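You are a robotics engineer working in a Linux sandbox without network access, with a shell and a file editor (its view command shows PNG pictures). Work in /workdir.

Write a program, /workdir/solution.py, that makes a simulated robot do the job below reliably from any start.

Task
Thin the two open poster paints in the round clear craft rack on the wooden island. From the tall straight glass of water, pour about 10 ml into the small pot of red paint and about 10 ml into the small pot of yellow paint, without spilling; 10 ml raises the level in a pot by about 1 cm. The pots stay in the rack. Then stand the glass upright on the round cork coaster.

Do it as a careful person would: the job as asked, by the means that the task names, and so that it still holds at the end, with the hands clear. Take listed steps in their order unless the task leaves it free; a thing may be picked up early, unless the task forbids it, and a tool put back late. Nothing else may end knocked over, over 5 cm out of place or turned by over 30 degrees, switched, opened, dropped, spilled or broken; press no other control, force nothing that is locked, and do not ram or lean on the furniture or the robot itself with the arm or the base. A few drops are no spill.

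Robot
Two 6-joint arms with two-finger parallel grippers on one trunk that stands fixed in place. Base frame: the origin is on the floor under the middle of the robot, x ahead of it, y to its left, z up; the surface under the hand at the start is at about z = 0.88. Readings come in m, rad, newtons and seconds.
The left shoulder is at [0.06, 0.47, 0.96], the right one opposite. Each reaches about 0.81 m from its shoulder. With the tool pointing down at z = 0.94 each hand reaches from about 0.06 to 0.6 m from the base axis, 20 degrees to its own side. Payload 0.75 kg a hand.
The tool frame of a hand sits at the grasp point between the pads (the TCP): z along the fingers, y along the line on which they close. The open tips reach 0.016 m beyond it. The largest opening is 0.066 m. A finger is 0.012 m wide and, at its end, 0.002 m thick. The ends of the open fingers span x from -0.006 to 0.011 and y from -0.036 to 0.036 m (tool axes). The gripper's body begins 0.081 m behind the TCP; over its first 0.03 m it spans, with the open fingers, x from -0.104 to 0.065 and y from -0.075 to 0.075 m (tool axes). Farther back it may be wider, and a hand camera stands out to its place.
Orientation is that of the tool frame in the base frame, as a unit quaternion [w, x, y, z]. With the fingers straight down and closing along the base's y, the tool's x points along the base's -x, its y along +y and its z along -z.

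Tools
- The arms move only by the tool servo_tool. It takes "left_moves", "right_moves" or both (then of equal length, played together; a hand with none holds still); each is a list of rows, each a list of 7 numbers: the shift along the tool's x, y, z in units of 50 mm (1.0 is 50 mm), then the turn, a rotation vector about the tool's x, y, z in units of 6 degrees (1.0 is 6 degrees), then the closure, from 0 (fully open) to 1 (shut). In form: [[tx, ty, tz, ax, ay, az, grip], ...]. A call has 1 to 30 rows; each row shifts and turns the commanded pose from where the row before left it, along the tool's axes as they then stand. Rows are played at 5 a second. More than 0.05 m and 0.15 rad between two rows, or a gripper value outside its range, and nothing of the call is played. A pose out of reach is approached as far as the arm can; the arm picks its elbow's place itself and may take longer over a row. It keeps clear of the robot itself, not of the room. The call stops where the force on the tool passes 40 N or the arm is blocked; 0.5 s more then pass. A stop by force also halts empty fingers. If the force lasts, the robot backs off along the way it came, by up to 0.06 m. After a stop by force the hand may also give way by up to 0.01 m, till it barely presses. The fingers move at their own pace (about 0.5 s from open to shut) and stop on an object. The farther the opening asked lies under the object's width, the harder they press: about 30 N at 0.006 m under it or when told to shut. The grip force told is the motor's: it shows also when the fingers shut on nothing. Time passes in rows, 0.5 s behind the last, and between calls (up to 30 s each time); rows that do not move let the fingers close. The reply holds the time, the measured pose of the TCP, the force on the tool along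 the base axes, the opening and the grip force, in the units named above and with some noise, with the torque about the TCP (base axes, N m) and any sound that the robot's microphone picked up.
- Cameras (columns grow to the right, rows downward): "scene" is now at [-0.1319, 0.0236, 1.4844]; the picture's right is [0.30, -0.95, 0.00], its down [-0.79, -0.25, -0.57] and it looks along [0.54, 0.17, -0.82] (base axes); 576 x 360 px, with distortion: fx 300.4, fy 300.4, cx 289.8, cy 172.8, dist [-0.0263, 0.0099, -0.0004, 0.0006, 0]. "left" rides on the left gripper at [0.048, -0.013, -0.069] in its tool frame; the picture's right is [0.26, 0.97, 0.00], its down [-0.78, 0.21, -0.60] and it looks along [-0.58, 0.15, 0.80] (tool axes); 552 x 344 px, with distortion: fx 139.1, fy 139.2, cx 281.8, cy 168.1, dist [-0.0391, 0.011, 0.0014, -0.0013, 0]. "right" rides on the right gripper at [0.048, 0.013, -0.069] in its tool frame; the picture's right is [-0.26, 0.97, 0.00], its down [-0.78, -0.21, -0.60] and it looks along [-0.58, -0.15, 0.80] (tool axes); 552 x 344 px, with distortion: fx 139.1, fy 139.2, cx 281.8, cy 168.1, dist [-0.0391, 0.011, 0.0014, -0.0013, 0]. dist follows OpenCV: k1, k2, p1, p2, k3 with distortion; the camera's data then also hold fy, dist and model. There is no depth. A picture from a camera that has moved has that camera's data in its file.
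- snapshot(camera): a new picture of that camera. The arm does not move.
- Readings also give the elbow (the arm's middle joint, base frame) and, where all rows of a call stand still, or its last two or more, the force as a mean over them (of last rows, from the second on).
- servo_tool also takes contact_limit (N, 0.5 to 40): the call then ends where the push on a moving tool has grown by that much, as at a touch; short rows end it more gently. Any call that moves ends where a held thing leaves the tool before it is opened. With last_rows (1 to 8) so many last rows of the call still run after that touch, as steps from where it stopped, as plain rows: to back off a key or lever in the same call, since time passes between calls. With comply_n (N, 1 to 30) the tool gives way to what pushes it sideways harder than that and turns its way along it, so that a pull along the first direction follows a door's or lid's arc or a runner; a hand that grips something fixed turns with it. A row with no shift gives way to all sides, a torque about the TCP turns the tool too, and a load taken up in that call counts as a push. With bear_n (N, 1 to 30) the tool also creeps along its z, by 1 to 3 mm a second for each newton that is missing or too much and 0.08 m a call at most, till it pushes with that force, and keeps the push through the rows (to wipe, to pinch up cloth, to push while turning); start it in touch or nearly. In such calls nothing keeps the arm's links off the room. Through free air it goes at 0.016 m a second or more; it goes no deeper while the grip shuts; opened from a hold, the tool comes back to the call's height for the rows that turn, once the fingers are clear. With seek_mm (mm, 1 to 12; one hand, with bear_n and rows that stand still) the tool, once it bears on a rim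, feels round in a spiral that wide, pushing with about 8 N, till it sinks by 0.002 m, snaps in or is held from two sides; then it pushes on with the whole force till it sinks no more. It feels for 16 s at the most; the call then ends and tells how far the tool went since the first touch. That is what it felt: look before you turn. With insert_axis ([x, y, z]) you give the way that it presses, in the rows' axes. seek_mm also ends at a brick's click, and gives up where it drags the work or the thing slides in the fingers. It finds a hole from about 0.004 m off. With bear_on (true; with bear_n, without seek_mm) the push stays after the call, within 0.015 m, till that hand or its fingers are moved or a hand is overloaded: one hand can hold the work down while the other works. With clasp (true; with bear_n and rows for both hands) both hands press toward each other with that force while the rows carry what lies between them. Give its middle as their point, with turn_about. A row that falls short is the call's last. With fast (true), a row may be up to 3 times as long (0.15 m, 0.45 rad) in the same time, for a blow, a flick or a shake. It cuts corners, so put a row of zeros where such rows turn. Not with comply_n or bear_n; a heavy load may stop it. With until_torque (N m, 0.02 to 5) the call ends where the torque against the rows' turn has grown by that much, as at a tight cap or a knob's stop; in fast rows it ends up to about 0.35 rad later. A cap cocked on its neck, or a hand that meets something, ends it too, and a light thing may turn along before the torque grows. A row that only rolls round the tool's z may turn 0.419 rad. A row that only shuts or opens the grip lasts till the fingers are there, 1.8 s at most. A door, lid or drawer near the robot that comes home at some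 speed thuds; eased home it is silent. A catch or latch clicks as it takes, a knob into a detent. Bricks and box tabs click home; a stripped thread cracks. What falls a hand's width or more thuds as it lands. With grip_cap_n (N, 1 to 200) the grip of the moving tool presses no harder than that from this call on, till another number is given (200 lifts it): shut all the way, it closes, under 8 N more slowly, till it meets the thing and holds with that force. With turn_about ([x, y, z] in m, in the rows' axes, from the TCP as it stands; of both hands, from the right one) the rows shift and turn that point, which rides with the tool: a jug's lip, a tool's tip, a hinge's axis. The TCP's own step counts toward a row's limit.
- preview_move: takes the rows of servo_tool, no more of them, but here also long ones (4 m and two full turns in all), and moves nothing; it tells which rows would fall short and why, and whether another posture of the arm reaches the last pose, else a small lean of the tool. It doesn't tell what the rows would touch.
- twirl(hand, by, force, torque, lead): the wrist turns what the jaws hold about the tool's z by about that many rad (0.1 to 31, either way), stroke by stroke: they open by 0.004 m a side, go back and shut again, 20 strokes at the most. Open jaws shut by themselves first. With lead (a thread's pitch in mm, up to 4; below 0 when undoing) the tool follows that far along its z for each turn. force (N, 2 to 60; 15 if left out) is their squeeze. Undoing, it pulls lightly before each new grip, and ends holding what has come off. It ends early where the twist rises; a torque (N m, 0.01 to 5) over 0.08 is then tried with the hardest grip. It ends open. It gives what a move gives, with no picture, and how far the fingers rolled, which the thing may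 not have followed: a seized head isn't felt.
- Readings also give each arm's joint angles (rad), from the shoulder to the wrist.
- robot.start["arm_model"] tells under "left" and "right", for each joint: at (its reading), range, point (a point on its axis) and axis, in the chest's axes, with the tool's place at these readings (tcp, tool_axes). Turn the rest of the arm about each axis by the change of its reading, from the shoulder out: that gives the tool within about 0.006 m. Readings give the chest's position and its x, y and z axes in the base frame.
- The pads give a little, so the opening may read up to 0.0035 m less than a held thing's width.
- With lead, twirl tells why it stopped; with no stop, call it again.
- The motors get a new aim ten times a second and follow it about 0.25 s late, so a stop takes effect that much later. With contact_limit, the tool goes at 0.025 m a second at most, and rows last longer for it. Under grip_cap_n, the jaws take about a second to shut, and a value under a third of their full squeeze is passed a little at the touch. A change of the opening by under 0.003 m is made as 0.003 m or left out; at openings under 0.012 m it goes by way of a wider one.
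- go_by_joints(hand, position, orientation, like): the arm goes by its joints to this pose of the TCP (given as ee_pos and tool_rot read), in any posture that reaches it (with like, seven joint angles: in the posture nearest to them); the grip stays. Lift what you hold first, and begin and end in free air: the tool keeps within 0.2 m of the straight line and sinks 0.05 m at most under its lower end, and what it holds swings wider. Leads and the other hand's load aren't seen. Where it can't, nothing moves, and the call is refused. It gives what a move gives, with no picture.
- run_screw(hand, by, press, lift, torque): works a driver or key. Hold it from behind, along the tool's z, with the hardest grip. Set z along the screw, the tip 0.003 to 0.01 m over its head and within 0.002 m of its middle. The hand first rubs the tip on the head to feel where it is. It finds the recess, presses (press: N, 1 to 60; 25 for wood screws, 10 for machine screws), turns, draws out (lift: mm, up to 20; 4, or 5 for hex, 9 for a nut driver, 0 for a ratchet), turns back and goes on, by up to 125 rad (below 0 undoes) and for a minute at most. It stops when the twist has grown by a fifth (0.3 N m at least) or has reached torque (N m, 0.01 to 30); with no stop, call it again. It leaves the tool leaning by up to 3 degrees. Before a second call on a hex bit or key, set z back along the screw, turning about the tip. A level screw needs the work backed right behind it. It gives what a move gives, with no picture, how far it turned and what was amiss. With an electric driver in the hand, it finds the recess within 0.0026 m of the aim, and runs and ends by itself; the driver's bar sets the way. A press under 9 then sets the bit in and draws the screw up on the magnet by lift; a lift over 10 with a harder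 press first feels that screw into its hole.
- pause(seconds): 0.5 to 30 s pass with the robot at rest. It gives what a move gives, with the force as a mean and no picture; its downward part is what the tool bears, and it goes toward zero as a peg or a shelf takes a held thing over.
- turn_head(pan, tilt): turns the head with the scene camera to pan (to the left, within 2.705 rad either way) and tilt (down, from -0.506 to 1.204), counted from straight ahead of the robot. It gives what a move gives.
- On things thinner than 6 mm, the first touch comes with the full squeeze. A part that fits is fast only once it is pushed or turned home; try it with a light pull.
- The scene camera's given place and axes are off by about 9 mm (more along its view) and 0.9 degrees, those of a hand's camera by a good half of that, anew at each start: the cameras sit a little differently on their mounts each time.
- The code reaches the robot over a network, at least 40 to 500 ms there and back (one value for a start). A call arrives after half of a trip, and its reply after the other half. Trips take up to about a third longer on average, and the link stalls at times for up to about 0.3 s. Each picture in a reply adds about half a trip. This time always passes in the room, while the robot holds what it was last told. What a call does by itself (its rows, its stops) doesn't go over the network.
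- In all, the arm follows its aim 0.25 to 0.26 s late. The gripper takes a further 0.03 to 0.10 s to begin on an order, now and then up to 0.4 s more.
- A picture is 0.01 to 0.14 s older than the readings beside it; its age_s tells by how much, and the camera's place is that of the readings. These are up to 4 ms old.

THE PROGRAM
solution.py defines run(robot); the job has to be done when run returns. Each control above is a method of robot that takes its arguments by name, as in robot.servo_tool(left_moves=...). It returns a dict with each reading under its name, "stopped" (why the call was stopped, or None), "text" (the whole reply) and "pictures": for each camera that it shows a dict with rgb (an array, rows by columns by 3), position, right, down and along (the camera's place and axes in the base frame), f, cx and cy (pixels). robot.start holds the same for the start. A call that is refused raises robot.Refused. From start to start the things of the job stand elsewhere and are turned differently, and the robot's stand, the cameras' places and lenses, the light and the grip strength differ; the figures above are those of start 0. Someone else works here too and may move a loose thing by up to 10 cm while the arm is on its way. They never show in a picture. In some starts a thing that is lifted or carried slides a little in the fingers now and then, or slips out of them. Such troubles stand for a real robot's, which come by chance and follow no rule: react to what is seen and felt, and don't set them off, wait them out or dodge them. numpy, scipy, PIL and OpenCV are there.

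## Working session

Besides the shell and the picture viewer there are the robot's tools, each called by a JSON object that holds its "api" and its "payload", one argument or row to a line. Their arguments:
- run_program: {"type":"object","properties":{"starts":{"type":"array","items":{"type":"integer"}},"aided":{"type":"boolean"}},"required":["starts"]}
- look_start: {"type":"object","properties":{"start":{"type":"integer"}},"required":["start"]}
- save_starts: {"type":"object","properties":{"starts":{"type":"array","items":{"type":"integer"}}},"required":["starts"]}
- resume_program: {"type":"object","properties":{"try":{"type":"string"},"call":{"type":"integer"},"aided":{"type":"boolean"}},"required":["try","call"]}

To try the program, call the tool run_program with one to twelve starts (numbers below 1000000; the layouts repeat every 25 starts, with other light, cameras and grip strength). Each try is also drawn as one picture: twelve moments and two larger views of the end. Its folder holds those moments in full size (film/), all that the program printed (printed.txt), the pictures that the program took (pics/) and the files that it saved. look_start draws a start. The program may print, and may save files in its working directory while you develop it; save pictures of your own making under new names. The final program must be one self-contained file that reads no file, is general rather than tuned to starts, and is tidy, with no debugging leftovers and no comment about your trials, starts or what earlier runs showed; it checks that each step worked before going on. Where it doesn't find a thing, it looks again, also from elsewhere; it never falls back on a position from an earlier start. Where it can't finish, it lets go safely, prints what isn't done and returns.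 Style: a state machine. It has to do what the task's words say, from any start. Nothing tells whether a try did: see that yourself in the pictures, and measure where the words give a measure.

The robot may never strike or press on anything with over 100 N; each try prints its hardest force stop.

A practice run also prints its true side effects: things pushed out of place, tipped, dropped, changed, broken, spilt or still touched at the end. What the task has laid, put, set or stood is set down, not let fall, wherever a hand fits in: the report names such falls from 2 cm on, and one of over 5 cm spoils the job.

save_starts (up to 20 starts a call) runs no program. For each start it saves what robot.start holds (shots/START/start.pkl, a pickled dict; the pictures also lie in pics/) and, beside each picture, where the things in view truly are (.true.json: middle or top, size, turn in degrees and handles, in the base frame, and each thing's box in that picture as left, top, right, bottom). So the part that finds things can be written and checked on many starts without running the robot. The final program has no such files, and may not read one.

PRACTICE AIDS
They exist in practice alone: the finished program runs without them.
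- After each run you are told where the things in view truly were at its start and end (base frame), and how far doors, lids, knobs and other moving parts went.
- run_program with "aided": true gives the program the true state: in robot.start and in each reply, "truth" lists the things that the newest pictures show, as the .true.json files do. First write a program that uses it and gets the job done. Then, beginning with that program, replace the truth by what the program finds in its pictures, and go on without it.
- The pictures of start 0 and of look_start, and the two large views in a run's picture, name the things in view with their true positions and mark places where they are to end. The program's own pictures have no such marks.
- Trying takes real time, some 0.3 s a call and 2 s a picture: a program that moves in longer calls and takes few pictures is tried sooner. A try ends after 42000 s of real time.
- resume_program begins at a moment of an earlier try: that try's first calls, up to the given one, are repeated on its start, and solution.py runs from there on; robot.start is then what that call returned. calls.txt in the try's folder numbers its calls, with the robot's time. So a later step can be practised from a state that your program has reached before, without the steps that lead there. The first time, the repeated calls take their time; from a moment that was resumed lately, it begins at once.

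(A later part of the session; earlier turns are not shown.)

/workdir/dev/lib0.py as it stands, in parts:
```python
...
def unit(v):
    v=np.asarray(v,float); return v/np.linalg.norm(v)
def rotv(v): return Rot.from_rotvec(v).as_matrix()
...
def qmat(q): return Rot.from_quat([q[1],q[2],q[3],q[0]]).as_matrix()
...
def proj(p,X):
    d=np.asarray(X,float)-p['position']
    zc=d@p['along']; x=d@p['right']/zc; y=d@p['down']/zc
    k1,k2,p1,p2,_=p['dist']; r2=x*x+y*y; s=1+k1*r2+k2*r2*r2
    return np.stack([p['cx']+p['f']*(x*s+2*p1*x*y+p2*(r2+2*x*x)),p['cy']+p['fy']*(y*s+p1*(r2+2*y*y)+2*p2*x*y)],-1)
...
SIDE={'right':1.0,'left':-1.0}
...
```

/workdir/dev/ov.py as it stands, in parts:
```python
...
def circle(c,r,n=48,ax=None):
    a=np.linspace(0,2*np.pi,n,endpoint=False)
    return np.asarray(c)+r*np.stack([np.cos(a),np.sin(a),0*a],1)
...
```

{"api": "run_program", "payload": {
  "starts": [9,4,6,14,17,3],
  "aided": true
}}

```text
start 9: the program ran to its end; ended at 8 s after 11 calls; force stops 0; side effects: none; picture: runs/005_start9/film.png
truly, at the start (base frame, m): tall glass middle [0.483, -0.159, 0.955], turned -110.0 degrees; poster paint pot middle [0.335, 0.108, 0.92], turned -90.0 degrees; poster paint pot middle [0.35, -0.03, 0.92], turned -90.0 degrees; coaster middle [0.599, -0.369, 0.883], turned 61.0 degrees; art brush middle [0.422, -0.067, 0.967], turned -90.0 degrees; wooden craft stick middle [0.4, -0.023, 0.983], turned -90.0 degrees; wooden craft stick middle [0.411, -0.024, 0.983], turned -90.0 degrees; wooden craft stick middle [0.422, -0.025, 0.984], turned -90.0 degrees; wooden craft stick middle [0.433, -0.025, 0.984], turned -90.0 degrees; paint pot lid middle [0.35, 0.31, 0.886], turned -90.0 degrees; paint pot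 lid middle [0.326, 0.013, 0.951], turned -90.0 degrees; paint pot lid middle [0.367, 0.03, 0.951], turned -90.0 degrees; poster paint pot middle [0.326, 0.013, 0.92], turned -90.0 degrees; glue cap middle [0.457, 0.031, 1.023], turned -90.0 degrees; green pencil middle [0.467, -0.007, 0.971], turned -90.0 degrees; paint pot lid middle [0.35, 0.25, 0.886], turned -90.0 degrees
truly, at the end (base frame, m): tall glass middle [0.483, -0.159, 0.955], turned -110.0 degrees; poster paint pot middle [0.335, 0.108, 0.92], turned -90.0 degrees; poster paint pot middle [0.35, -0.03, 0.92], turned -90.0 degrees; coaster middle [0.599, -0.369, 0.883], turned 61.0 degrees; art brush middle [0.422, -0.067, 0.967], turned -90.0 degrees; wooden craft stick middle [0.433, -0.025, 0.984], turned -90.0 degrees; wooden craft stick middle [0.422, -0.025, 0.984], turned -90.0 degrees; wooden craft stick middle [0.411, -0.024, 0.983], turned -90.0 degrees; wooden craft stick middle [0.4, -0.023, 0.983], turned -90.0 degrees; green pencil middle [0.481, -0.012, 0.968], turned -90.0 degrees; green pencil middle [0.467, -0.007, 0.971], turned -90.0 degrees; paper glue bottle middle [0.457, 0.031, 0.953], turned -90.0 degrees; glue cap middle [0.457, 0.031, 1.023], turned -90.0 degrees; paint pot lid middle [0.367, 0.03, 0.951], turned -90.0 degrees; craft turntable middle [0.441, 0.044, 0.928], turned to -0.0 degrees (shut 0.0, open 360.0); paint pot lid middle [0.326, 0.013, 0.951], turned -90.0 degrees
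truly, parts that move: craft turntable turns from 0 (shut) to 360 (open) degrees: -0 at the start, -0 to -0 on the way, -0 at the end
goj left t 1.0 stop None dp [-0.4  0.  -3.9] dr [-0.      0.4584  0.1146] q [0.0, -0.288, 0.0, 1.407, 0.0, 2.033, 0.0] want [-0.     -0.2869  1.3903 -0.      2.0382 -0.    ]
goj right t 2.9 stop None dp [-1.7064 -0.05   -6.3   ] dr [-0.796   1.199  -0.3149] q [0.506, 0.349, 0.0, 0.826, 0.159, 1.78, -0.599] want [ 0.5043  0.3443  0.8127  0.1613  1.7723 -0.604 ]
goj right t 4.8 stop None dp [  2.2404   1.6249 -16.5   ] dr [-1.0029  2.0342  0.566 ] q [0.295, -0.003, 0.0, 1.745, 0.695, 0.997, -1.131] want [ 0.292  -0.0397  1.7471  0.7009  0.9879 -1.128 ]
goj right t 6.8 stop None dp [-0.9596  1.0249 -0.7   ] dr [-0.2454  0.0284  0.5212] q [0.168, 0.155, 0.0, 2.215, 1.801, 0.984, -2.363] want [ 0.1662  0.1548  2.2175  1.8133  0.9838 -2.3674]
go right t 7.9 stop None dp [-5.8142 -2.5292 -5.1   ] dr [-0.4336  0.8652  0.2934] q [0.25, 0.213, 0.0, 2.164, 1.873, 0.925, -2.377] F [-10.0, -3.6, 4.6] gap 0.0661 0.0 pics []

start 4: the program ran to its end; ended at 9 s after 11 calls; force stops 0; side effects: none; picture: runs/005_start4/film.png
truly, at the start (base frame, m): tall glass middle [0.283, -0.252, 0.955], turned -48.0 degrees; poster paint pot middle [0.378, -0.017, 0.92], turned -90.0 degrees; poster paint pot middle [0.393, -0.155, 0.92], turned -90.0 degrees; coaster middle [0.536, -0.334, 0.883], turned -131.0 degrees; art brush middle [0.465, -0.192, 0.967], turned -90.0 degrees; wooden craft stick middle [0.443, -0.148, 0.983], turned -90.0 degrees; wooden craft stick middle [0.454, -0.149, 0.983], turned -90.0 degrees; wooden craft stick middle [0.465, -0.15, 0.984], turned -90.0 degrees; wooden craft stick middle [0.476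, -0.15, 0.984], turned -90.0 degrees; paint pot lid middle [0.369, -0.112, 0.951], turned -90.0 degrees; paint pot lid middle [0.41, -0.095, 0.951], turned -90.0 degrees; glue cap middle [0.5, -0.094, 1.023], turned -90.0 degrees; poster paint pot middle [0.369, -0.112, 0.92], turned -90.0 degrees; paint pot lid middle [0.362, -0.065, 0.951], turned -90.0 degrees; glue cap middle [0.47, -0.055, 1.029], turned -90.0 degrees; green pencil middle [0.51, -0.132, 0.971], turned -90.0 degrees
truly, at the end (base frame, m): tall glass middle [0.283, -0.252, 0.955], turned -48.0 degrees; poster paint pot middle [0.378, -0.017, 0.92], turned -90.0 degrees; poster paint pot middle [0.393, -0.155, 0.92], turned -90.0 degrees; coaster middle [0.536, -0.334, 0.883], turned -131.0 degrees; paint pot lid middle [0.369, -0.112, 0.951], turned -90.0 degrees; poster paint pot middle [0.369, -0.112, 0.92], turned -90.0 degrees; art brush middle [0.465, -0.192, 0.967], turned -90.0 degrees; wooden craft stick middle [0.443, -0.148, 0.983], turned -90.0 degrees; wooden craft stick middle [0.454, -0.149, 0.983], turned -90.0 degrees; wooden craft stick middle [0.465, -0.15, 0.984], turned -90.0 degrees; paint pot lid middle [0.41, -0.095, 0.951], turned -90.0 degrees; paint pot lid middle [0.362, -0.065, 0.951], turned -90.0 degrees; poster paint pot middle [0.41, -0.095, 0.92], turned -90.0 degrees; wooden craft stick middle [0.476, -0.15, 0.984], turned -90.0 degrees; poster paint pot middle [0.362, -0.065, 0.92], turned -90.0 degrees; green pencil middle [0.51, -0.132, 0.971], turned -90.0 degrees
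goj left t 0.9 stop None dp [-0.8  0.2 -3.2] dr [ 0.      0.4584 -0.1146] q [0.0, -0.29, 0.0, 1.405, 0.0, 2.035, -0.003] want [-0.     -0.2869  1.3903 -0.      2.0382 -0.    ]
goj right t 3.2 stop None dp [ 3.8852  2.1758 -5.8   ] dr [-1.1042  1.4824 -0.0006] q [0.522, -0.382, 0.0, 1.691, 0.18, 1.676, -0.74] want [ 0.5201 -0.4122  1.6984  0.1834  1.6651 -0.7428]
goj right t 5.1 stop None dp [ 0.6778  0.0637 -3.6   ] dr [-0.7648  1.2932  0.4869] q [-0.017, -0.649, 0.0, 2.269, 0.757, 1.377, -1.412] want [-0.0289 -0.668   2.2759  0.7752  1.3724 -1.4227]
goj right t 7.1 stop None dp [ 0.0778 -0.1363 -0.6   ] dr [-0.7462  0.1738  0.3422] q [-0.351, -0.311, 0.0, 2.756, 1.328, 1.414, -2.44] want [-0.3552 -0.3052  2.7616  1.3411  1.4199 -2.4497]
go right t 8.5 stop None dp [-1.1636 -1.0389 -0.2   ] dr [-0.3003  0.0824  0.109 ] q [-0.138, -0.283, 0.0, 2.766, 1.506, 1.279, -2.456] F [1.1, -1.8, 7.9] gap 0.066 0.2 pics []

start 6: the program crashed; ended at 3 s after 2 calls; force stops 0; side effects: none; picture: runs/005_start6/film.png
truly, at the start (base frame, m): tall glass middle [0.591, -0.107, 0.955], turned -136.0 degrees; poster paint pot middle [0.45, 0.158, 0.92], turned -90.0 degrees; poster paint pot middle [0.465, 0.02, 0.92], turned -90.0 degrees; coaster middle [0.546, -0.25, 0.883], turned 37.0 degrees; paint pot lid middle [0.434, 0.11, 0.951], turned -90.0 degrees; paint pot lid middle [0.441, 0.063, 0.951], turned -90.0 degrees; poster paint pot middle [0.434, 0.11, 0.92], turned -90.0 degrees; paint pot lid middle [0.482, 0.08, 0.951], turned -90.0 degrees; poster paint pot middle [0.441, 0.063, 0.92], turned -90.0 degrees; glue cap middle [0.542, 0.12, 1.029], turned -90.0 degrees; wooden craft stick middle [0.515, 0.027, 0.983], turned -90.0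 degrees; glue cap middle [0.536, 0.188, 1.029], turned -90.0 degrees; wooden craft stick middle [0.526, 0.026, 0.983], turned -90.0 degrees; poster paint pot middle [0.482, 0.08, 0.92], turned -90.0 degrees; wooden craft stick middle [0.537, 0.025, 0.984], turned -90.0 degrees; glue cap middle [0.572, 0.081, 1.023], turned -90.0 degrees
truly, at the end (base frame, m): tall glass middle [0.591, -0.107, 0.955], turned -136.0 degrees; poster paint pot middle [0.45, 0.158, 0.92], turned -90.0 degrees; poster paint pot middle [0.465, 0.02, 0.92], turned -90.0 degrees; coaster middle [0.546, -0.25, 0.883], turned 37.0 degrees; paint pot lid middle [0.441, 0.063, 0.951], turned -90.0 degrees; wooden craft stick middle [0.515, 0.027, 0.983], turned -90.0 degrees; art brush middle [0.537, -0.017, 0.967], turned -90.0 degrees; wooden craft stick middle [0.526, 0.026, 0.983], turned -90.0 degrees; poster paint pot middle [0.441, 0.063, 0.92], turned -90.0 degrees; paint pot lid middle [0.434, 0.11, 0.951], turned -90.0 degrees; wooden craft stick middle [0.537, 0.025, 0.984], turned -90.0 degrees; paint pot lid middle [0.482, 0.08, 0.951], turned -90.0 degrees; wooden craft stick middle [0.548, 0.025, 0.984], turned -90.0 degrees; paint pot lid middle [0.5, 0.36, 0.886], turned -90.0 degrees; poster paint pot middle [0.434, 0.11, 0.92], turned -90.0 degrees; poster paint pot middle [0.482, 0.08, 0.92], turned -90.0 degrees
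goj left t 2.0 stop None dp [ 4.7 -0.8 -5.1] dr [-0.1146  1.1459 -0.1146] q [0.002, -0.267, 0.0, 1.391, 0.002, 2.039, 0.0] want [-0.     -0.2869  1.3903 -0.      2.0382 -0.    ]
Traceback (most recent call last):
  File "solution.py", line 87, in run
    goj(g,'right',G-back*n+[0,0,z],tool_R(az,pitch)); g.snap('right')
    ~~~^^^^^^^^^^^^^^^^^^^^^^^^^^^^^^^^^^^^^^^^^^^^^
  File "solution.py", line 72, in goj
    q=min(sols,key=lambda q:np.abs(q-ref).sum())
ValueError: min() iterable argument is empty

start 14: the program ran to its end; ended at 9 s after 11 calls; force stops 0; side effects: none; picture: runs/005_start14/film.png
truly, at the start (base frame, m): tall glass middle [0.408, -0.128, 0.955], turned -22.0 degrees; poster paint pot middle [0.43, 0.116, 0.92], turned -94.0 degrees; poster paint pot middle [0.443, -0.032, 0.92], turned -90.0 degrees; coaster middle [0.634, -0.225, 0.883], turned 166.0 degrees; paint pot lid middle [0.412, 0.058, 0.951], turned -90.0 degrees; paint pot lid middle [0.419, 0.011, 0.951], turned -90.0 degrees; poster paint pot middle [0.412, 0.058, 0.92], turned -90.0 degrees; glue cap middle [0.514, 0.136, 1.029], turned -90.0 degrees; paint pot lid middle [0.461, 0.028, 0.951], turned -90.0 degrees; glue cap middle [0.52, 0.068, 1.029], turned -90.0 degrees; poster paint pot middle [0.419, 0.011, 0.92], turned -90.0 degrees; wooden craft stick middle [0.493, -0.025, 0.983], turned -90.0 degrees; poster paint pot middle [0.461, 0.028, 0.92], turned -90.0 degrees; wooden craft stick middle [0.504, -0.026, 0.983], turned -90.0 degrees; glue cap middle [0.55, 0.029, 1.023], turned -90.0 degrees; wooden craft stick middle [0.515, -0.027, 0.984], turned -90.0 degrees
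truly, at the end (base frame, m): tall glass middle [0.408, -0.128, 0.955], turned -22.0 degrees; poster paint pot middle [0.43, 0.116, 0.92], turned -94.0 degrees; poster paint pot middle [0.443, -0.032, 0.92], turned -90.0 degrees; coaster middle [0.634, -0.225, 0.883], turned 166.0 degrees; art brush middle [0.515, -0.069, 0.967], turned -90.0 degrees; wooden craft stick middle [0.493, -0.025, 0.983], turned -90.0 degrees; wooden craft stick middle [0.504, -0.026, 0.983], turned -90.0 degrees; paint pot lid middle [0.419, 0.011, 0.951], turned -90.0 degrees; wooden craft stick middle [0.515, -0.027, 0.984], turned -90.0 degrees; poster paint pot middle [0.419, 0.011, 0.92], turned -90.0 degrees; wooden craft stick middle [0.526, -0.027, 0.984], turned -90.0 degrees; paint pot lid middle [0.461, 0.028, 0.951], turned -90.0 degrees; poster paint pot middle [0.461, 0.028, 0.92], turned -90.0 degrees; paint pot lid middle [0.412, 0.058, 0.951], turned -90.0 degrees; green pencil middle [0.56, -0.009, 0.971], turned -90.0 degrees; poster paint pot middle [0.412, 0.058, 0.92], turned -90.0 degrees
goj left t 1.9 stop None dp [ 5.5 -0.9 -4.7] dr [-0.      1.2605  0.1146] q [0.003, -0.264, 0.0, 1.386, 0.0, 2.04, 0.003] want [-0.     -0.2869  1.3903 -0.      2.0382 -0.    ]
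goj right t 4.0 stop None dp [ 1.5325  1.8183 -7.9   ] dr [-0.8524  0.9596 -0.209 ] q [0.639, 0.195, 0.0, 1.058, 0.157, 1.7, -0.623] want [ 0.6349  0.1781  1.0591  0.1617  1.695  -0.6284]
goj right t 5.7 stop None dp [  2.0487   1.6275 -11.8   ] dr [-1.4075  1.7131  0.3812] q [0.401, -0.12, 0.0, 1.864, 0.702, 1.014, -1.161] want [ 0.3946 -0.1522  1.8712  0.7196  1.0051 -1.1728]
goj right t 7.7 stop None dp [-0.3513  1.2275 -0.7   ] dr [-0.6455  0.0747  0.4289] q [0.253, 0.072, 0.0, 2.334, 1.772, 1.025, -2.389] want [ 0.2494  0.0714  2.3388  1.7872  1.0319 -2.4001]
go right t 8.7 stop None dp [-5.2035 -3.3999 -5.    ] dr [-0.3151  0.8173  0.2085] q [0.346, 0.131, 0.0, 2.293, 1.864, 0.97, -2.417] F [-11.3, -5.5, 2.3] gap 0.0661 0.1 pics []

start 17: the program ran to its end; ended at 10 s after 11 calls; force stops 0; side effects: none; picture: runs/005_start17/film.png
truly, at the start (base frame, m): tall glass middle [0.349, -0.183, 0.955], turned 106.0 degrees; poster paint pot middle [0.374, 0.215, 0.92], turned 1.0 degrees; poster paint pot middle [0.36, 0.07, 0.92], turned -90.0 degrees; coaster middle [0.5, -0.088, 0.883], turned -95.0 degrees; paint pot lid middle [0.336, 0.113, 0.951], turned -90.0 degrees; paint pot lid middle [0.329, 0.16, 0.951], turned -90.0 degrees; glue cap middle [0.437, 0.17, 1.029], turned -90.0 degrees; wooden craft stick middle [0.41, 0.077, 0.983], turned -90.0 degrees; paint pot lid middle [0.377, 0.13, 0.951], turned -90.0 degrees; wooden craft stick middle [0.421, 0.076, 0.983], turned -90.0 degrees; wooden craft stick middle [0.432, 0.075, 0.984], turned -90.0 degrees; glue cap middle [0.431, 0.238, 1.029], turned -90.0 degrees; glue cap middle [0.467, 0.131, 1.023], turned -90.0 degrees; poster paint pot middle [0.336,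 0.113, 0.92], turned -90.0 degrees; wooden craft stick middle [0.443, 0.075, 0.984], turned -90.0 degrees; poster paint pot middle [0.329, 0.16, 0.92], turned -90.0 degrees
truly, at the end (base frame, m): tall glass middle [0.349, -0.183, 0.955], turned 106.0 degrees; poster paint pot middle [0.374, 0.215, 0.92], turned 1.0 degrees; poster paint pot middle [0.36, 0.07, 0.92], turned -90.0 degrees; coaster middle [0.5, -0.088, 0.883], turned -95.0 degrees; art brush middle [0.432, 0.033, 0.967], turned -90.0 degrees; glue cap middle [0.431, 0.238, 1.029], turned -90.0 degrees; paint pot lid middle [0.35, 0.41, 0.886], turned -90.0 degrees; paint pot lid middle [0.35, 0.35, 0.886], turned -90.0 degrees; wooden craft stick middle [0.41, 0.077, 0.983], turned -90.0 degrees; wooden craft stick middle [0.421, 0.076, 0.983], turned -90.0 degrees; wooden craft stick middle [0.432, 0.075, 0.984], turned -90.0 degrees; wooden craft stick middle [0.443, 0.075, 0.984], turned -90.0 degrees; paint pot lid middle [0.336, 0.113, 0.951], turned -90.0 degrees; poster paint pot middle [0.336, 0.113, 0.92], turned -90.0 degrees; craft glue bottle middle [0.431, 0.238, 0.954], turned -90.0 degrees; green pencil middle [0.477, 0.093, 0.971], turned -90.0 degrees
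goj left t 2.0 stop None dp [ 6.6 -1.1 -4.9] dr [0.1146 0.9167 0.1146] q [0.007, -0.264, 0.0, 1.386, -0.002, 2.035, 0.007] want [-0.     -0.2869  1.3903 -0.      2.0382 -0.    ]
goj right t 4.4 stop None dp [  3.8303   3.4013 -10.2   ] dr [-1.1933  1.5377 -0.1925] q [0.607, -0.08, 0.0, 1.414, 0.164, 1.637, -0.667] want [ 0.604  -0.1109  1.418   0.1681  1.6317 -0.6741]
goj right t 6.2 stop None dp [ 1.8954  0.6519 -6.7   ] dr [-1.0343  1.2453  0.4357] q [0.278, -0.37, 0.0, 2.087, 0.733, 1.112, -1.26] want [ 0.2727 -0.3945  2.0942  0.7478  1.1038 -1.2655]
goj right t 8.4 stop None dp [ 0.3954  0.2519 -1.    ] dr [-0.5863  0.0304  0.3124] q [0.068, -0.11, 0.0, 2.564, 1.646, 1.154, -2.428] want [ 0.0651 -0.1097  2.5698  1.6584  1.161  -2.4344]
go right t 9.7 stop None dp [-5.1806 -1.6238 -3.9   ] dr [-0.3686  0.8036  0.2067] q [0.206, -0.056, 0.0, 2.543, 1.775, 1.075, -2.461] F [-10.8, -4.6, 2.7] gap 0.066 0.2 pics []

start 3: the program ran to its end; ended at 9 s after 11 calls; force stops 0; side effects: none; picture: runs/005_start3/film.png
truly, at the start (base frame, m): tall glass middle [0.454, -0.276, 0.955], turned -28.0 degrees; poster paint pot middle [0.378, 0.137, 0.92], turned -90.0 degrees; poster paint pot middle [0.393, -0.001, 0.92], turned -90.0 degrees; coaster middle [0.664, -0.212, 0.883], turned 24.0 degrees; paint pot lid middle [0.362, 0.089, 0.951], turned -90.0 degrees; paint pot lid middle [0.369, 0.042, 0.951], turned -90.0 degrees; glue cap middle [0.47, 0.099, 1.029], turned -90.0 degrees; paint pot lid middle [0.41, 0.059, 0.951], turned -90.0 degrees; glue cap middle [0.464, 0.167, 1.029], turned -90.0 degrees; wooden craft stick middle [0.443, 0.006, 0.983], turned -90.0 degrees; poster paint pot middle [0.362, 0.089, 0.92], turned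 -90.0 degrees; poster paint pot middle [0.369, 0.042, 0.92], turned -90.0 degrees; wooden craft stick middle [0.454, 0.005, 0.983], turned -90.0 degrees; glue cap middle [0.5, 0.06, 1.023], turned -90.0 degrees; wooden craft stick middle [0.465, 0.004, 0.984], turned -90.0 degrees; poster paint pot middle [0.41, 0.059, 0.92], turned -90.0 degrees
truly, at the end (base frame, m): tall glass middle [0.454, -0.276, 0.955], turned -28.0 degrees; poster paint pot middle [0.378, 0.137, 0.92], turned -90.0 degrees; poster paint pot middle [0.393, -0.001, 0.92], turned -90.0 degrees; coaster middle [0.664, -0.212, 0.883], turned 24.0 degrees; art brush middle [0.465, -0.038, 0.967], turned -90.0 degrees; paint pot lid middle [0.35, 0.41, 0.886], turned -90.0 degrees; wooden craft stick middle [0.454, 0.005, 0.983], turned -90.0 degrees; wooden craft stick middle [0.443, 0.006, 0.983], turned -90.0 degrees; wooden craft stick middle [0.465, 0.004, 0.984], turned -90.0 degrees; wooden craft stick middle [0.476, 0.004, 0.984], turned -90.0 degrees; paint pot lid middle [0.35, 0.35, 0.886], turned -90.0 degrees; green pencil middle [0.524, 0.017, 0.968], turned -90.0 degrees; green pencil middle [0.51, 0.022, 0.971], turned -90.0 degrees; paint pot lid middle [0.369, 0.042, 0.951], turned -90.0 degrees; poster paint pot middle [0.369, 0.042, 0.92], turned -90.0 degrees; paint pot lid middle [0.41, 0.059, 0.951], turned -90.0 degrees
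goj left t 2.0 stop None dp [ 4.5 -1.5 -4.2] dr [0.1146 1.375  0.1146] q [0.009, -0.264, 0.0, 1.386, -0.003, 2.044, 0.007] want [-0.     -0.2869  1.3903 -0.      2.0382 -0.    ]
goj right t 4.0 stop None dp [-1.3353  0.1678 -0.3   ] dr [-0.3002  0.2683 -0.2871] q [0.3, -0.003, 0.0, 1.293, 0.161, 1.651, -0.649] want [ 0.2959 -0.0029  1.2942  0.165   1.6447 -0.656 ]
goj right t 5.7 stop None dp [  2.7471   0.3017 -10.6   ] dr [-0.3506  2.0025  0.5602] q [0.009, -0.267, 0.0, 2.009, 0.73, 1.063, -1.229] want [ 0.0069 -0.2989  2.0134  0.7382  1.0536 -1.2283]
goj right t 7.8 stop None dp [ 0.4471  0.9017 -0.6   ] dr [-0.5633  0.1248  0.4914] q [-0.169, -0.037, 0.0, 2.477, 1.709, 1.1, -2.421] want [-0.172  -0.0382  2.4843  1.7225  1.1043 -2.4264]
go right t 8.9 stop None dp [-4.4157 -1.3879 -3.2   ] dr [-0.0816  0.9286  0.3681] q [-0.054, 0.019, 0.0, 2.443, 1.815, 1.031, -2.443] F [-11.5, -1.5, 2.9] gap 0.0659 0.0 pics []
```

```bash
cd /workdir; python3 - <<'E'
import sys; sys.path.insert(0,'/workdir/dev')
from lib0 import *
rows=[[],[]]
for s in (9,4,14,17,3):
    log=pickle.load(open(f'runs/005_start{s}/log.pkl','rb'))
    P=[rep['pictures']['right'] for tag,rep,cmd in log if 'right' in rep.get('pictures',{})]
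    rows[0].append(cv2.resize(P[1]['rgb'][20:250,195:365,::-1],None,fx=2,fy=2,interpolation=cv2.INTER_CUBIC))
    rows[1].append(cv2.resize(P[3]['rgb'][60:320,195:365,::-1],None,fx=2,fy=2,interpolation=cv2.INTER_CUBIC))
cv2.imwrite('dev/s.png',np.vstack([np.hstack(r) for r in rows]))
E
```

```text
(no output)
```

View /workdir/dev/s.png

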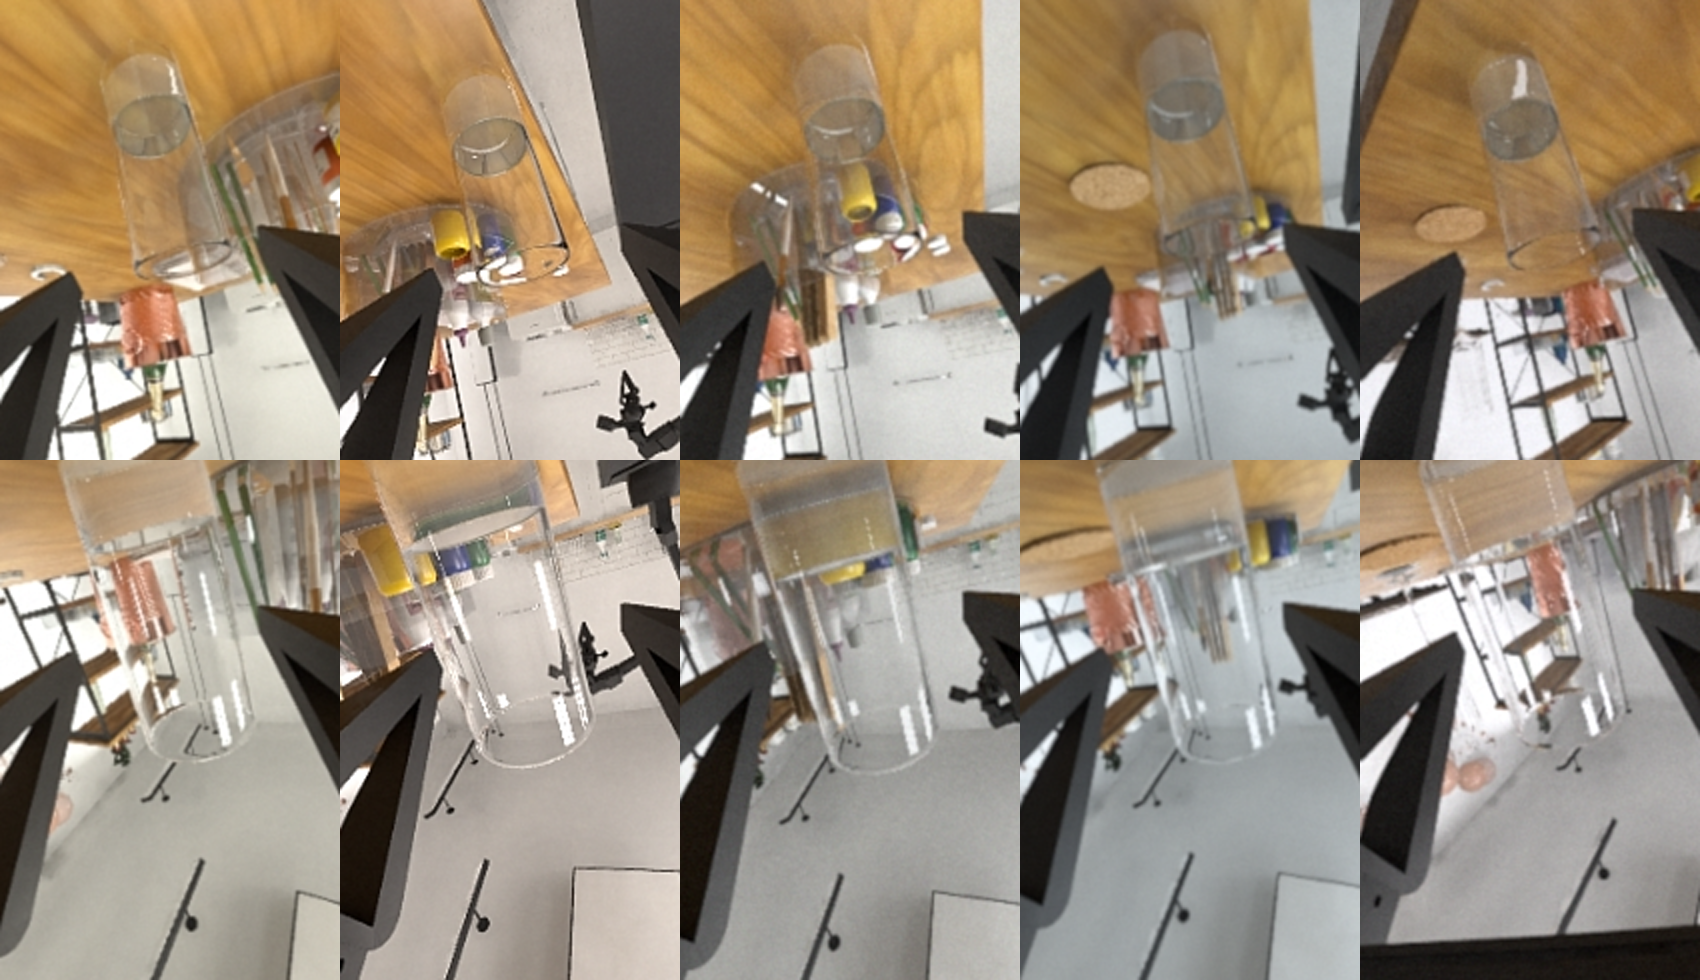

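```bash
cd /workdir; python3 - <<'E'
import sys; sys.path.insert(0,'/workdir/dev')
from lib0 import *
# mean dark mask of the fingers over starts, in normalised image coordinates
acc=[]
for s in range(25):
    d=pickle.load(open(f'shots/{s}/start.pkl','rb'))
    for c in('right','left'):
        p=d['pictures'][c]; R=qmat(d[c+'_tool_rot']); t=np.array(d[c+'_ee_pos'])
        if s<4: print(s,c,R.T@(p['position']-t),R.T@p['along'],R.T@p['right'],p['f'],p['cx'],p['cy'],p['dist'],p['rgb'].shape)
log=pickle.load(open(f'runs/005_start9/log.pkl','rb'))
P=[rep['pictures']['right'] for tag,rep,cmd in log if 'right' in rep.get('pictures',{})]
im=P[2]['rgb'][110:344,130:470,::-1]
im=(255*(im/255.)**0.55).astype(np.uint8)
im=cv2.resize(im,None,fx=4,fy=4,interpolation=cv2.INTER_CUBIC)
cv2.imwrite('dev/s.png',im)
E
```

```text
0 right [ 0.0477  0.0137 -0.0697] [-0.578  -0.1551  0.8011] [-0.2571  0.9664  0.0015] 139.1 281.8 168.1 [-0.0391  0.011   0.0014 -0.0013  0.    ] (344, 552, 3)
0 left [ 0.0474 -0.013  -0.07  ] [-0.5775  0.1525  0.8021] [0.2559 0.9666 0.0005] 139.1 281.8 168.1 [-0.0391  0.011   0.0014 -0.0013  0.    ] (344, 552, 3)
1 right [ 0.0488  0.0134 -0.0701] [-0.5784 -0.1534  0.8012] [-0.2547  0.967   0.0012] 139.1 281.8 168.1 [-0.0391  0.011   0.0014 -0.0013  0.    ] (344, 552, 3)
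1 left [ 0.0471 -0.0124 -0.0702] [-0.5787  0.1548  0.8007] [ 0.2581  0.9662 -0.0003] 139.1 281.8 168.1 [-0.0391  0.011   0.0014 -0.0013  0.    ] (344, 552, 3)
2 right [ 0.0471  0.0139 -0.0699] [-0.5761 -0.1517  0.8032] [-0.2554  0.9668 -0.0005] 139.1 281.8 168.1 [-0.0391  0.011   0.0014 -0.0013  0.    ] (344, 552, 3)
2 left [ 0.0476 -0.0135 -0.0704] [-0.577   0.1549  0.802 ] [ 0.258   0.9661 -0.0012] 139.1 281.8 168.1 [-0.0391  0.011   0.0014 -0.0013  0.    ] (344, 552, 3)
3 right [ 0.047   0.0126 -0.0695] [-0.5774 -0.1526  0.802 ] [-0.257   0.9664 -0.001 ] 139.1 281.8 168.1 [-0.0391  0.011   0.0014 -0.0013  0.    ] (344, 552, 3)
3 left [ 0.0483 -0.0129 -0.0703] [-0.5763  0.1514  0.8031] [0.255  0.967  0.0008] 139.1 281.8 168.1 [-0.0391  0.011   0.0014 -0.0013  0.    ] (344, 552, 3)
```

View /workdir/dev/s.png

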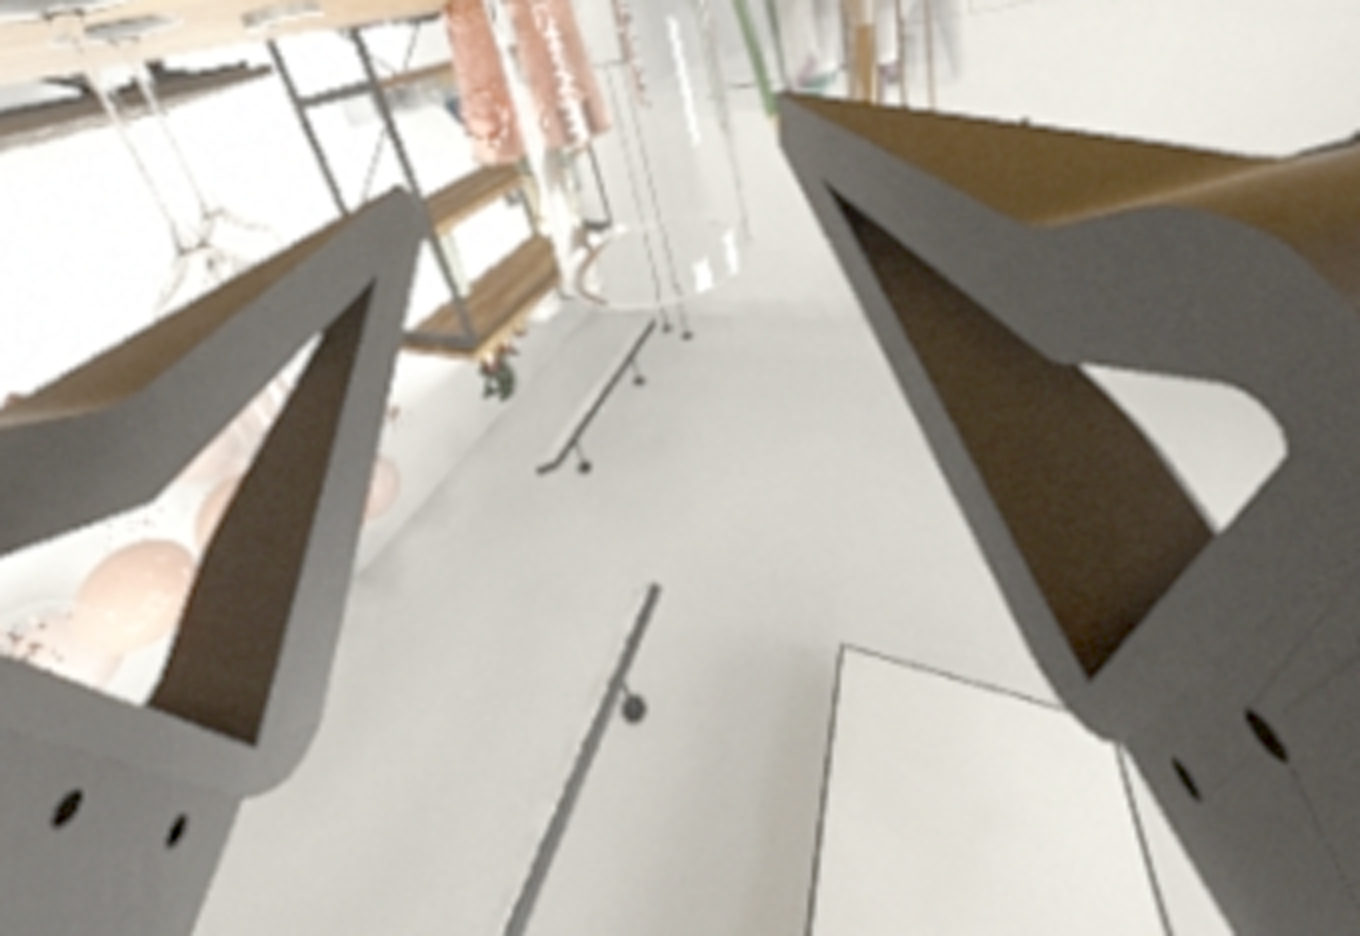

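```bash
cd /workdir; cat > dev/fing.py <<'E'
import sys; sys.path.insert(0,'/workdir/dev')
from lib0 import *
def tool_cam(p,t,R):
    c=dict(p); c['position']=R.T@(p['position']-t)
    for k in('right','down','along'): c[k]=R.T@p[k]
    return c
zs=np.arange(-0.07,0.025,0.0001); xs=np.arange(-0.03,0.04,0.0001)
Z,X=np.meshgrid(zs,xs)
acc={}
for s in range(25):
    d=pickle.load(open(f'shots/{s}/start.pkl','rb'))
    for h in('right','left'):
        c=tool_cam(d['pictures'][h],np.array(d[h+'_ee_pos']),qmat(d[h+'_tool_rot']))
        for sg in(1,-1):
            uv=proj(c,np.stack([X,0*X+sg*0.033,Z],-1)).astype(np.float32)
            g=cv2.remap(cv2.cvtColor(c['rgb'],cv2.COLOR_RGB2GRAY),uv[...,0],uv[...,1],cv2.INTER_LINEAR)
            acc.setdefault((h,sg),[]).append(g)
ims=[]
for k,v in acc.items():
    im=(255*(np.median(v,0)/255)**0.5).astype(np.uint8); im=cv2.cvtColor(im,cv2.COLOR_GRAY2BGR)
    for z in range(-60,21,10): cv2.line(im,((z+70)*10,0),((z+70)*10,700),(255,200,0),1); cv2.putText(im,str(z),((z+70)*10,12),0,0.5,(0,0,255))
    for x in range(-20,31,10): cv2.line(im,(0,(x+30)*10),(950,(x+30)*10),(255,200,0),1); cv2.putText(im,str(x),(0,(x+30)*10),0,0.5,(0,0,255))
    cv2.putText(im,str(k),(400,40),0,0.7,(0,0,255)); ims.append(im)
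cv2.imwrite('dev/s.png',cv2.resize(np.vstack([np.hstack(ims[:2]),np.hstack(ims[2:])]),None,fx=0.8,fy=0.8,interpolation=cv2.INTER_AREA))
E
python3 dev/fing.py
```

```text
(no output)
```

View /workdir/dev/s.png

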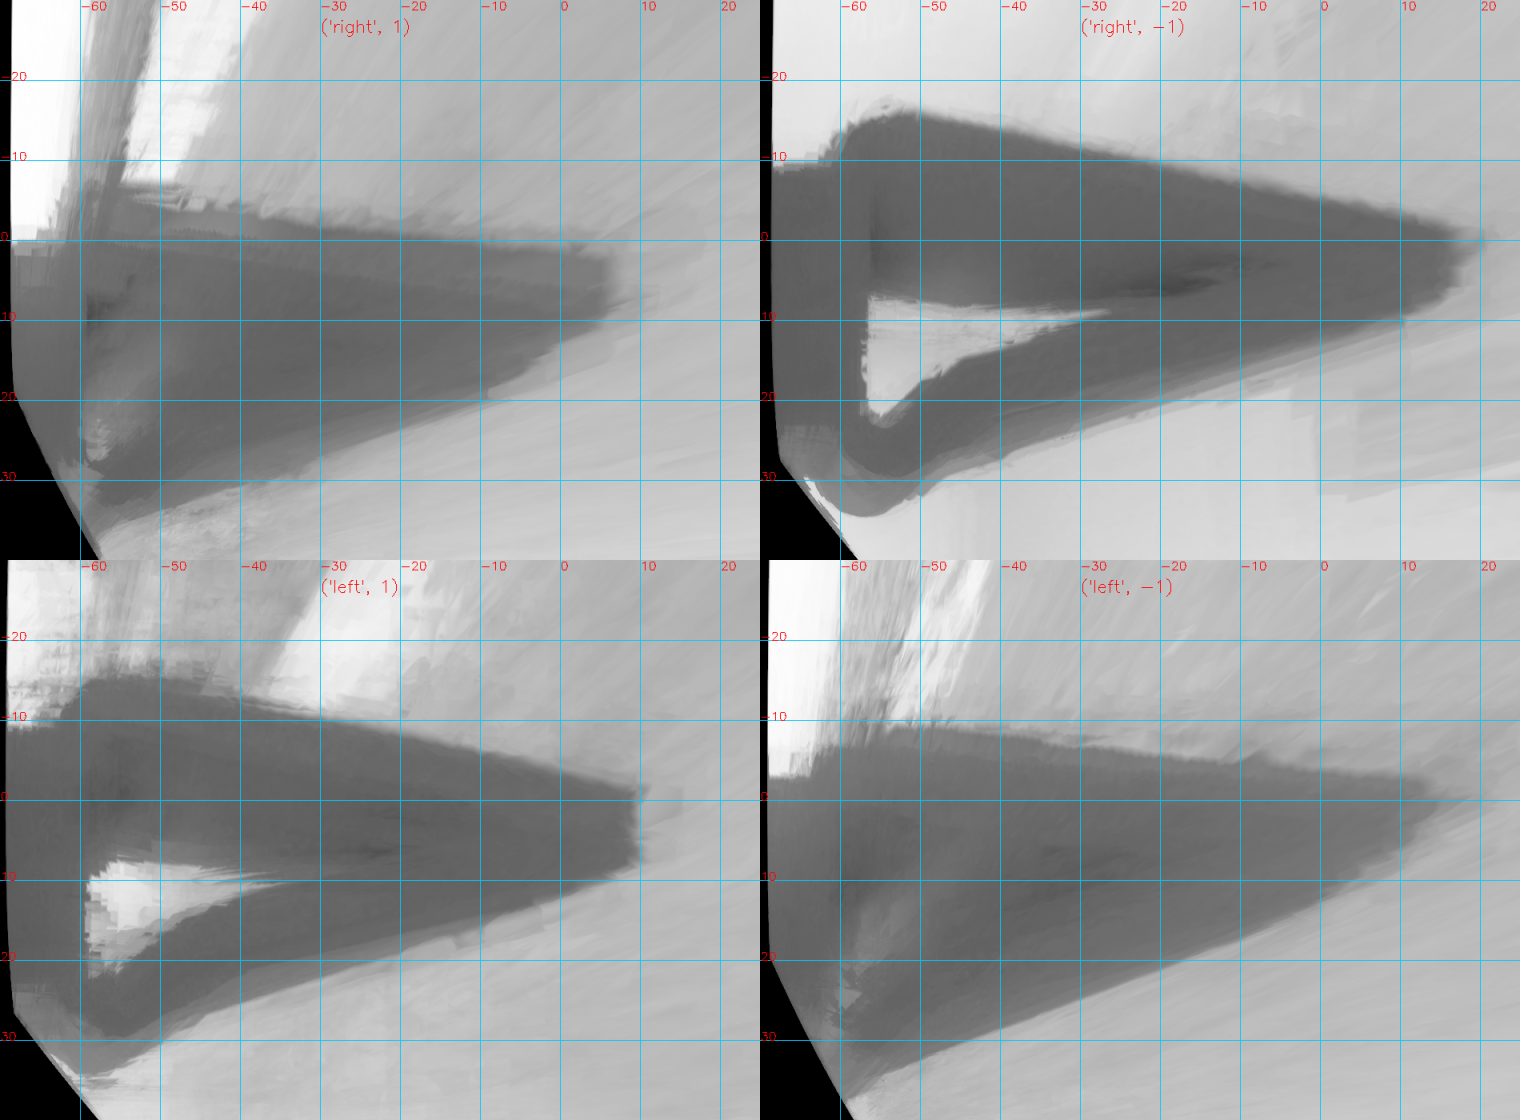

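```bash
cd /workdir; cat > dev/vis0.py <<'E'
from scipy.optimize import least_squares
class View:
    """A picture with its camera; the rows of R are the picture's right, down and along."""
    def __init__(s,pic,position=None,R=None):
        s.pic=pic; s.rgb=pic['rgb']
        s.p=np.array(pic['position'] if position is None else position,float)
        s.R=np.array([pic['right'],pic['down'],pic['along']],float) if R is None else R
    def moved(s,shift,turn=(0,0,0)):
        return View(s.pic,s.p+shift,s.R@rotv(turn).T)
    def project(s,X):
        d=(np.asarray(X,float)-s.p)@s.R.T; z=np.maximum(d[...,2],1e-3)
        x,y=np.clip(d[...,0]/z,-2.5,2.5),np.clip(d[...,1]/z,-2.5,2.5)
        k1,k2,p1,p2=s.pic['dist'][:4]; r2=x*x+y*y; k=1+k1*r2+k2*r2*r2
        return np.stack([s.pic['cx']+s.pic['f']*(x*k+2*p1*x*y+p2*(r2+2*x*x)),s.pic['cy']+s.pic['fy']*(y*k+p1*(r2+2*y*y)+2*p2*x*y)],-1)
    def rays(s,uv):
        K=np.array([[s.pic['f'],0,s.pic['cx']],[0,s.pic['fy'],s.pic['cy']],[0,0,1.]])
        uv=np.asarray(uv,float); n=cv2.undistortPoints(uv.reshape(-1,1,2),K,np.array(s.pic['dist'],float)).reshape(-1,2)
        d=np.c_[n,np.ones(len(n))]@s.R
        return (d/np.linalg.norm(d,axis=1,keepdims=True)).reshape(uv.shape[:-1]+(3,))
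    def on_level(s,uv,z):
        d=s.rays(uv); return s.p+d*((z-s.p[2])/d[...,2:])
def sample(img,uv):
    from scipy.ndimage import map_coordinates
    uv=np.asarray(uv)
    if img.ndim==3: return np.stack([sample(img[...,c],uv) for c in range(img.shape[2])],-1)
    return map_coordinates(img,[uv[...,1],uv[...,0]],order=1,mode='nearest')
def normals(view,X,T):
    uv=view.project(X); t=view.project(X+1e-4*T)-uv
    t/=np.linalg.norm(t,axis=-1,keepdims=True)+1e-12
    return uv,np.stack([t[...,1],-t[...,0]],-1)
def peak(prof,offs):
    i=np.clip(prof.argmax(1),1,len(offs)-2); k=np.arange(len(prof))
    a,b,c=prof[k,i-1],prof[k,i],prof[k,i+1]
    return offs[i]+(offs[1]-offs[0])*np.clip(0.5*(a-c)/np.minimum(a-2*b+c,-1e-9),-1,1),b
E
cat > dev/fing2.py <<'E'
import sys; sys.path.insert(0,'/workdir/dev')
from lib0 import *
exec(open('dev/vis0.py').read())
def outline(P):
    xa,xb,zt,xc,yc,xd,yd,yb=P*1e-3
    X=[];T=[]
    for sg in(1,-1):
        C=np.array([xc,sg*yc,-0.045]);A=np.array([xa,sg*0.033,zt]);B=np.array([xb,sg*0.033,zt]);B2=np.array([xb,sg*yb,zt]);D=np.array([xd,sg*yd,-0.02])
        for a,b,n,lo,hi in((C,A,24,0,0.96),(A,B,6,0.3,0.7),(B2,D,12,0.1,1)):
            X.append(a+np.linspace(lo,hi,n)[:,None]*(b-a)); T.append(np.tile(-sg*unit(b-a),(n,1)))
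    return np.vstack(X),np.vstack(T)
P=np.array([-2,7,13,-12,33,18,40,35.])
views=[]
for s in range(25):
    d=pickle.load(open(f'shots/{s}/start.pkl','rb'))
    for h in('right','left'):
        v=View(d['pictures'][h]); R=qmat(d[h+'_tool_rot'])
        v=View(v.pic,np.array([0.048,0.013*SIDE[h],-0.069]),v.R@R)
        v.g=cv2.GaussianBlur(np.log(v.rgb.astype(np.float32).max(2)+20),(0,0),0.7); views.append(v)
def coarse(v,X,T):
    S=np.stack(np.meshgrid(*[np.arange(-0.012,0.0121,0.0012)]*3),-1).reshape(-1,3)
    uv,n=normals(v,X[None,::2]-S[:,None],T[None,::2])
    sc=np.clip(sample(v.g,uv+2.5*n)-sample(v.g,uv-2.5*n),-0.6,0.6).mean(1)
    return S[sc.argmax()],sc.max()
X,T=outline(P)
E=[]
for v in views:
    s,sc=coarse(v,X,T); E.append(np.r_[s,0,0,0])
E=np.array(E); 
for it in range(5):
    X,T=outline(P); obs=[]
    for v,e in zip(views,E):
        uv,n=normals(v.moved(e[:3],e[3:]),X,T); offs=np.arange(-4,4.01,0.5)*(1.5 if it<2 else 0.7)
        pts=uv[:,None]+offs[None,:,None]*n[:,None]
        lin=np.exp(v.g)
        o,st=peak(sample(lin,pts+0.7*n[:,None])-sample(lin,pts-0.7*n[:,None]),offs)
        obs.append((uv+o[:,None]*n,n,st>12))
    def res(x):
        X,T=outline(x[:8]); r=[]
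        for v,e,(uv,n,ok) in zip(views,x[8:].reshape(-1,6),obs):
            r+=[((v.moved(e[:3]*1e-3,e[3:]*1e-2).project(X)-uv)*n).sum(1)*ok/0.4,e[:3]/3*0.7,e[3:]/0.5*0.7]
        return np.concatenate(r)
    from scipy.sparse import lil_matrix
    m=len(X)+6; J=lil_matrix((m*50,308)); J[:,:8]=1
    for i in range(50): J[i*m:(i+1)*m,8+6*i:14+6*i]=1
    sol=least_squares(res,np.r_[P,(E*np.r_[[1e3]*3,[1e2]*3]).ravel()],loss='soft_l1',jac_sparsity=J,max_nfev=25)
    P=sol.x[:8]; E=sol.x[8:].reshape(-1,6)/np.r_[[1e3]*3,[1e2]*3]
    print(P,np.median(np.abs(sol.fun))*0.4)
for k in(0,1): print('mean',E[k::2,:3].mean(0)*1e3,np.degrees(E[k::2,3:].mean(0)),'sd',E[k::2,:3].std(0)*1e3,np.degrees(E[k::2,3:].std(0)))
print(E[18]*1e3)
X,T=outline(P); ims=[]
for v,e in list(zip(views,E))[:8]:
    im=cv2.resize(v.rgb[100:300,170:400,::-1],None,fx=2,fy=2,interpolation=cv2.INTER_CUBIC)
    for u in v.moved(e[:3],e[3:]).project(X): cv2.circle(im,tuple(np.round(((u+0.5-[170,100])*2-0.5)*16).astype(int)),16,(0,0,255),-1,cv2.LINE_AA,4)
    ims.append(im)
cv2.imwrite('dev/s.png',np.vstack([np.hstack(ims[:4]),np.hstack(ims[4:])]))
E
time python3 dev/fing2.py
```

```text
[-4.6152  7.2274 13.3005 -6.2759 31.8339 19.8168 35.0727 34.152 ] 0.0
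[-2.0744 10.7984 15.2737  0.6387 29.7457 24.1946 30.7494 35.7024] 0.0
[-2.7767 10.8641 11.8876  0.005  30.3373 23.222  30.7495 35.1096] 0.0
[-3.3439 10.5074 11.08   -0.2083 30.4778 22.6641 30.3638 34.6322] 0.0
[-3.8996 10.4277  9.3728 -0.5803 30.7681 21.9048 30.734  35.6373] 0.0
mean [1.2893 2.0764 4.0949] [-0.1989 -0.3346 -0.1883] sd [ 9.1569  8.3281 10.6681] [1.9351 2.975  1.1565]
mean [ 1.5352 -3.5335 -0.7835] [ 1.0302  0.1246 -0.1021] sd [7.7763 6.4776 6.4743] [2.7974 2.7479 1.7521]
[-6.599   5.9149  3.664  -9.2624 -2.79   -1.2022]
real	0m9.070s
user	0m8.589s
sys	0m0.644s
```

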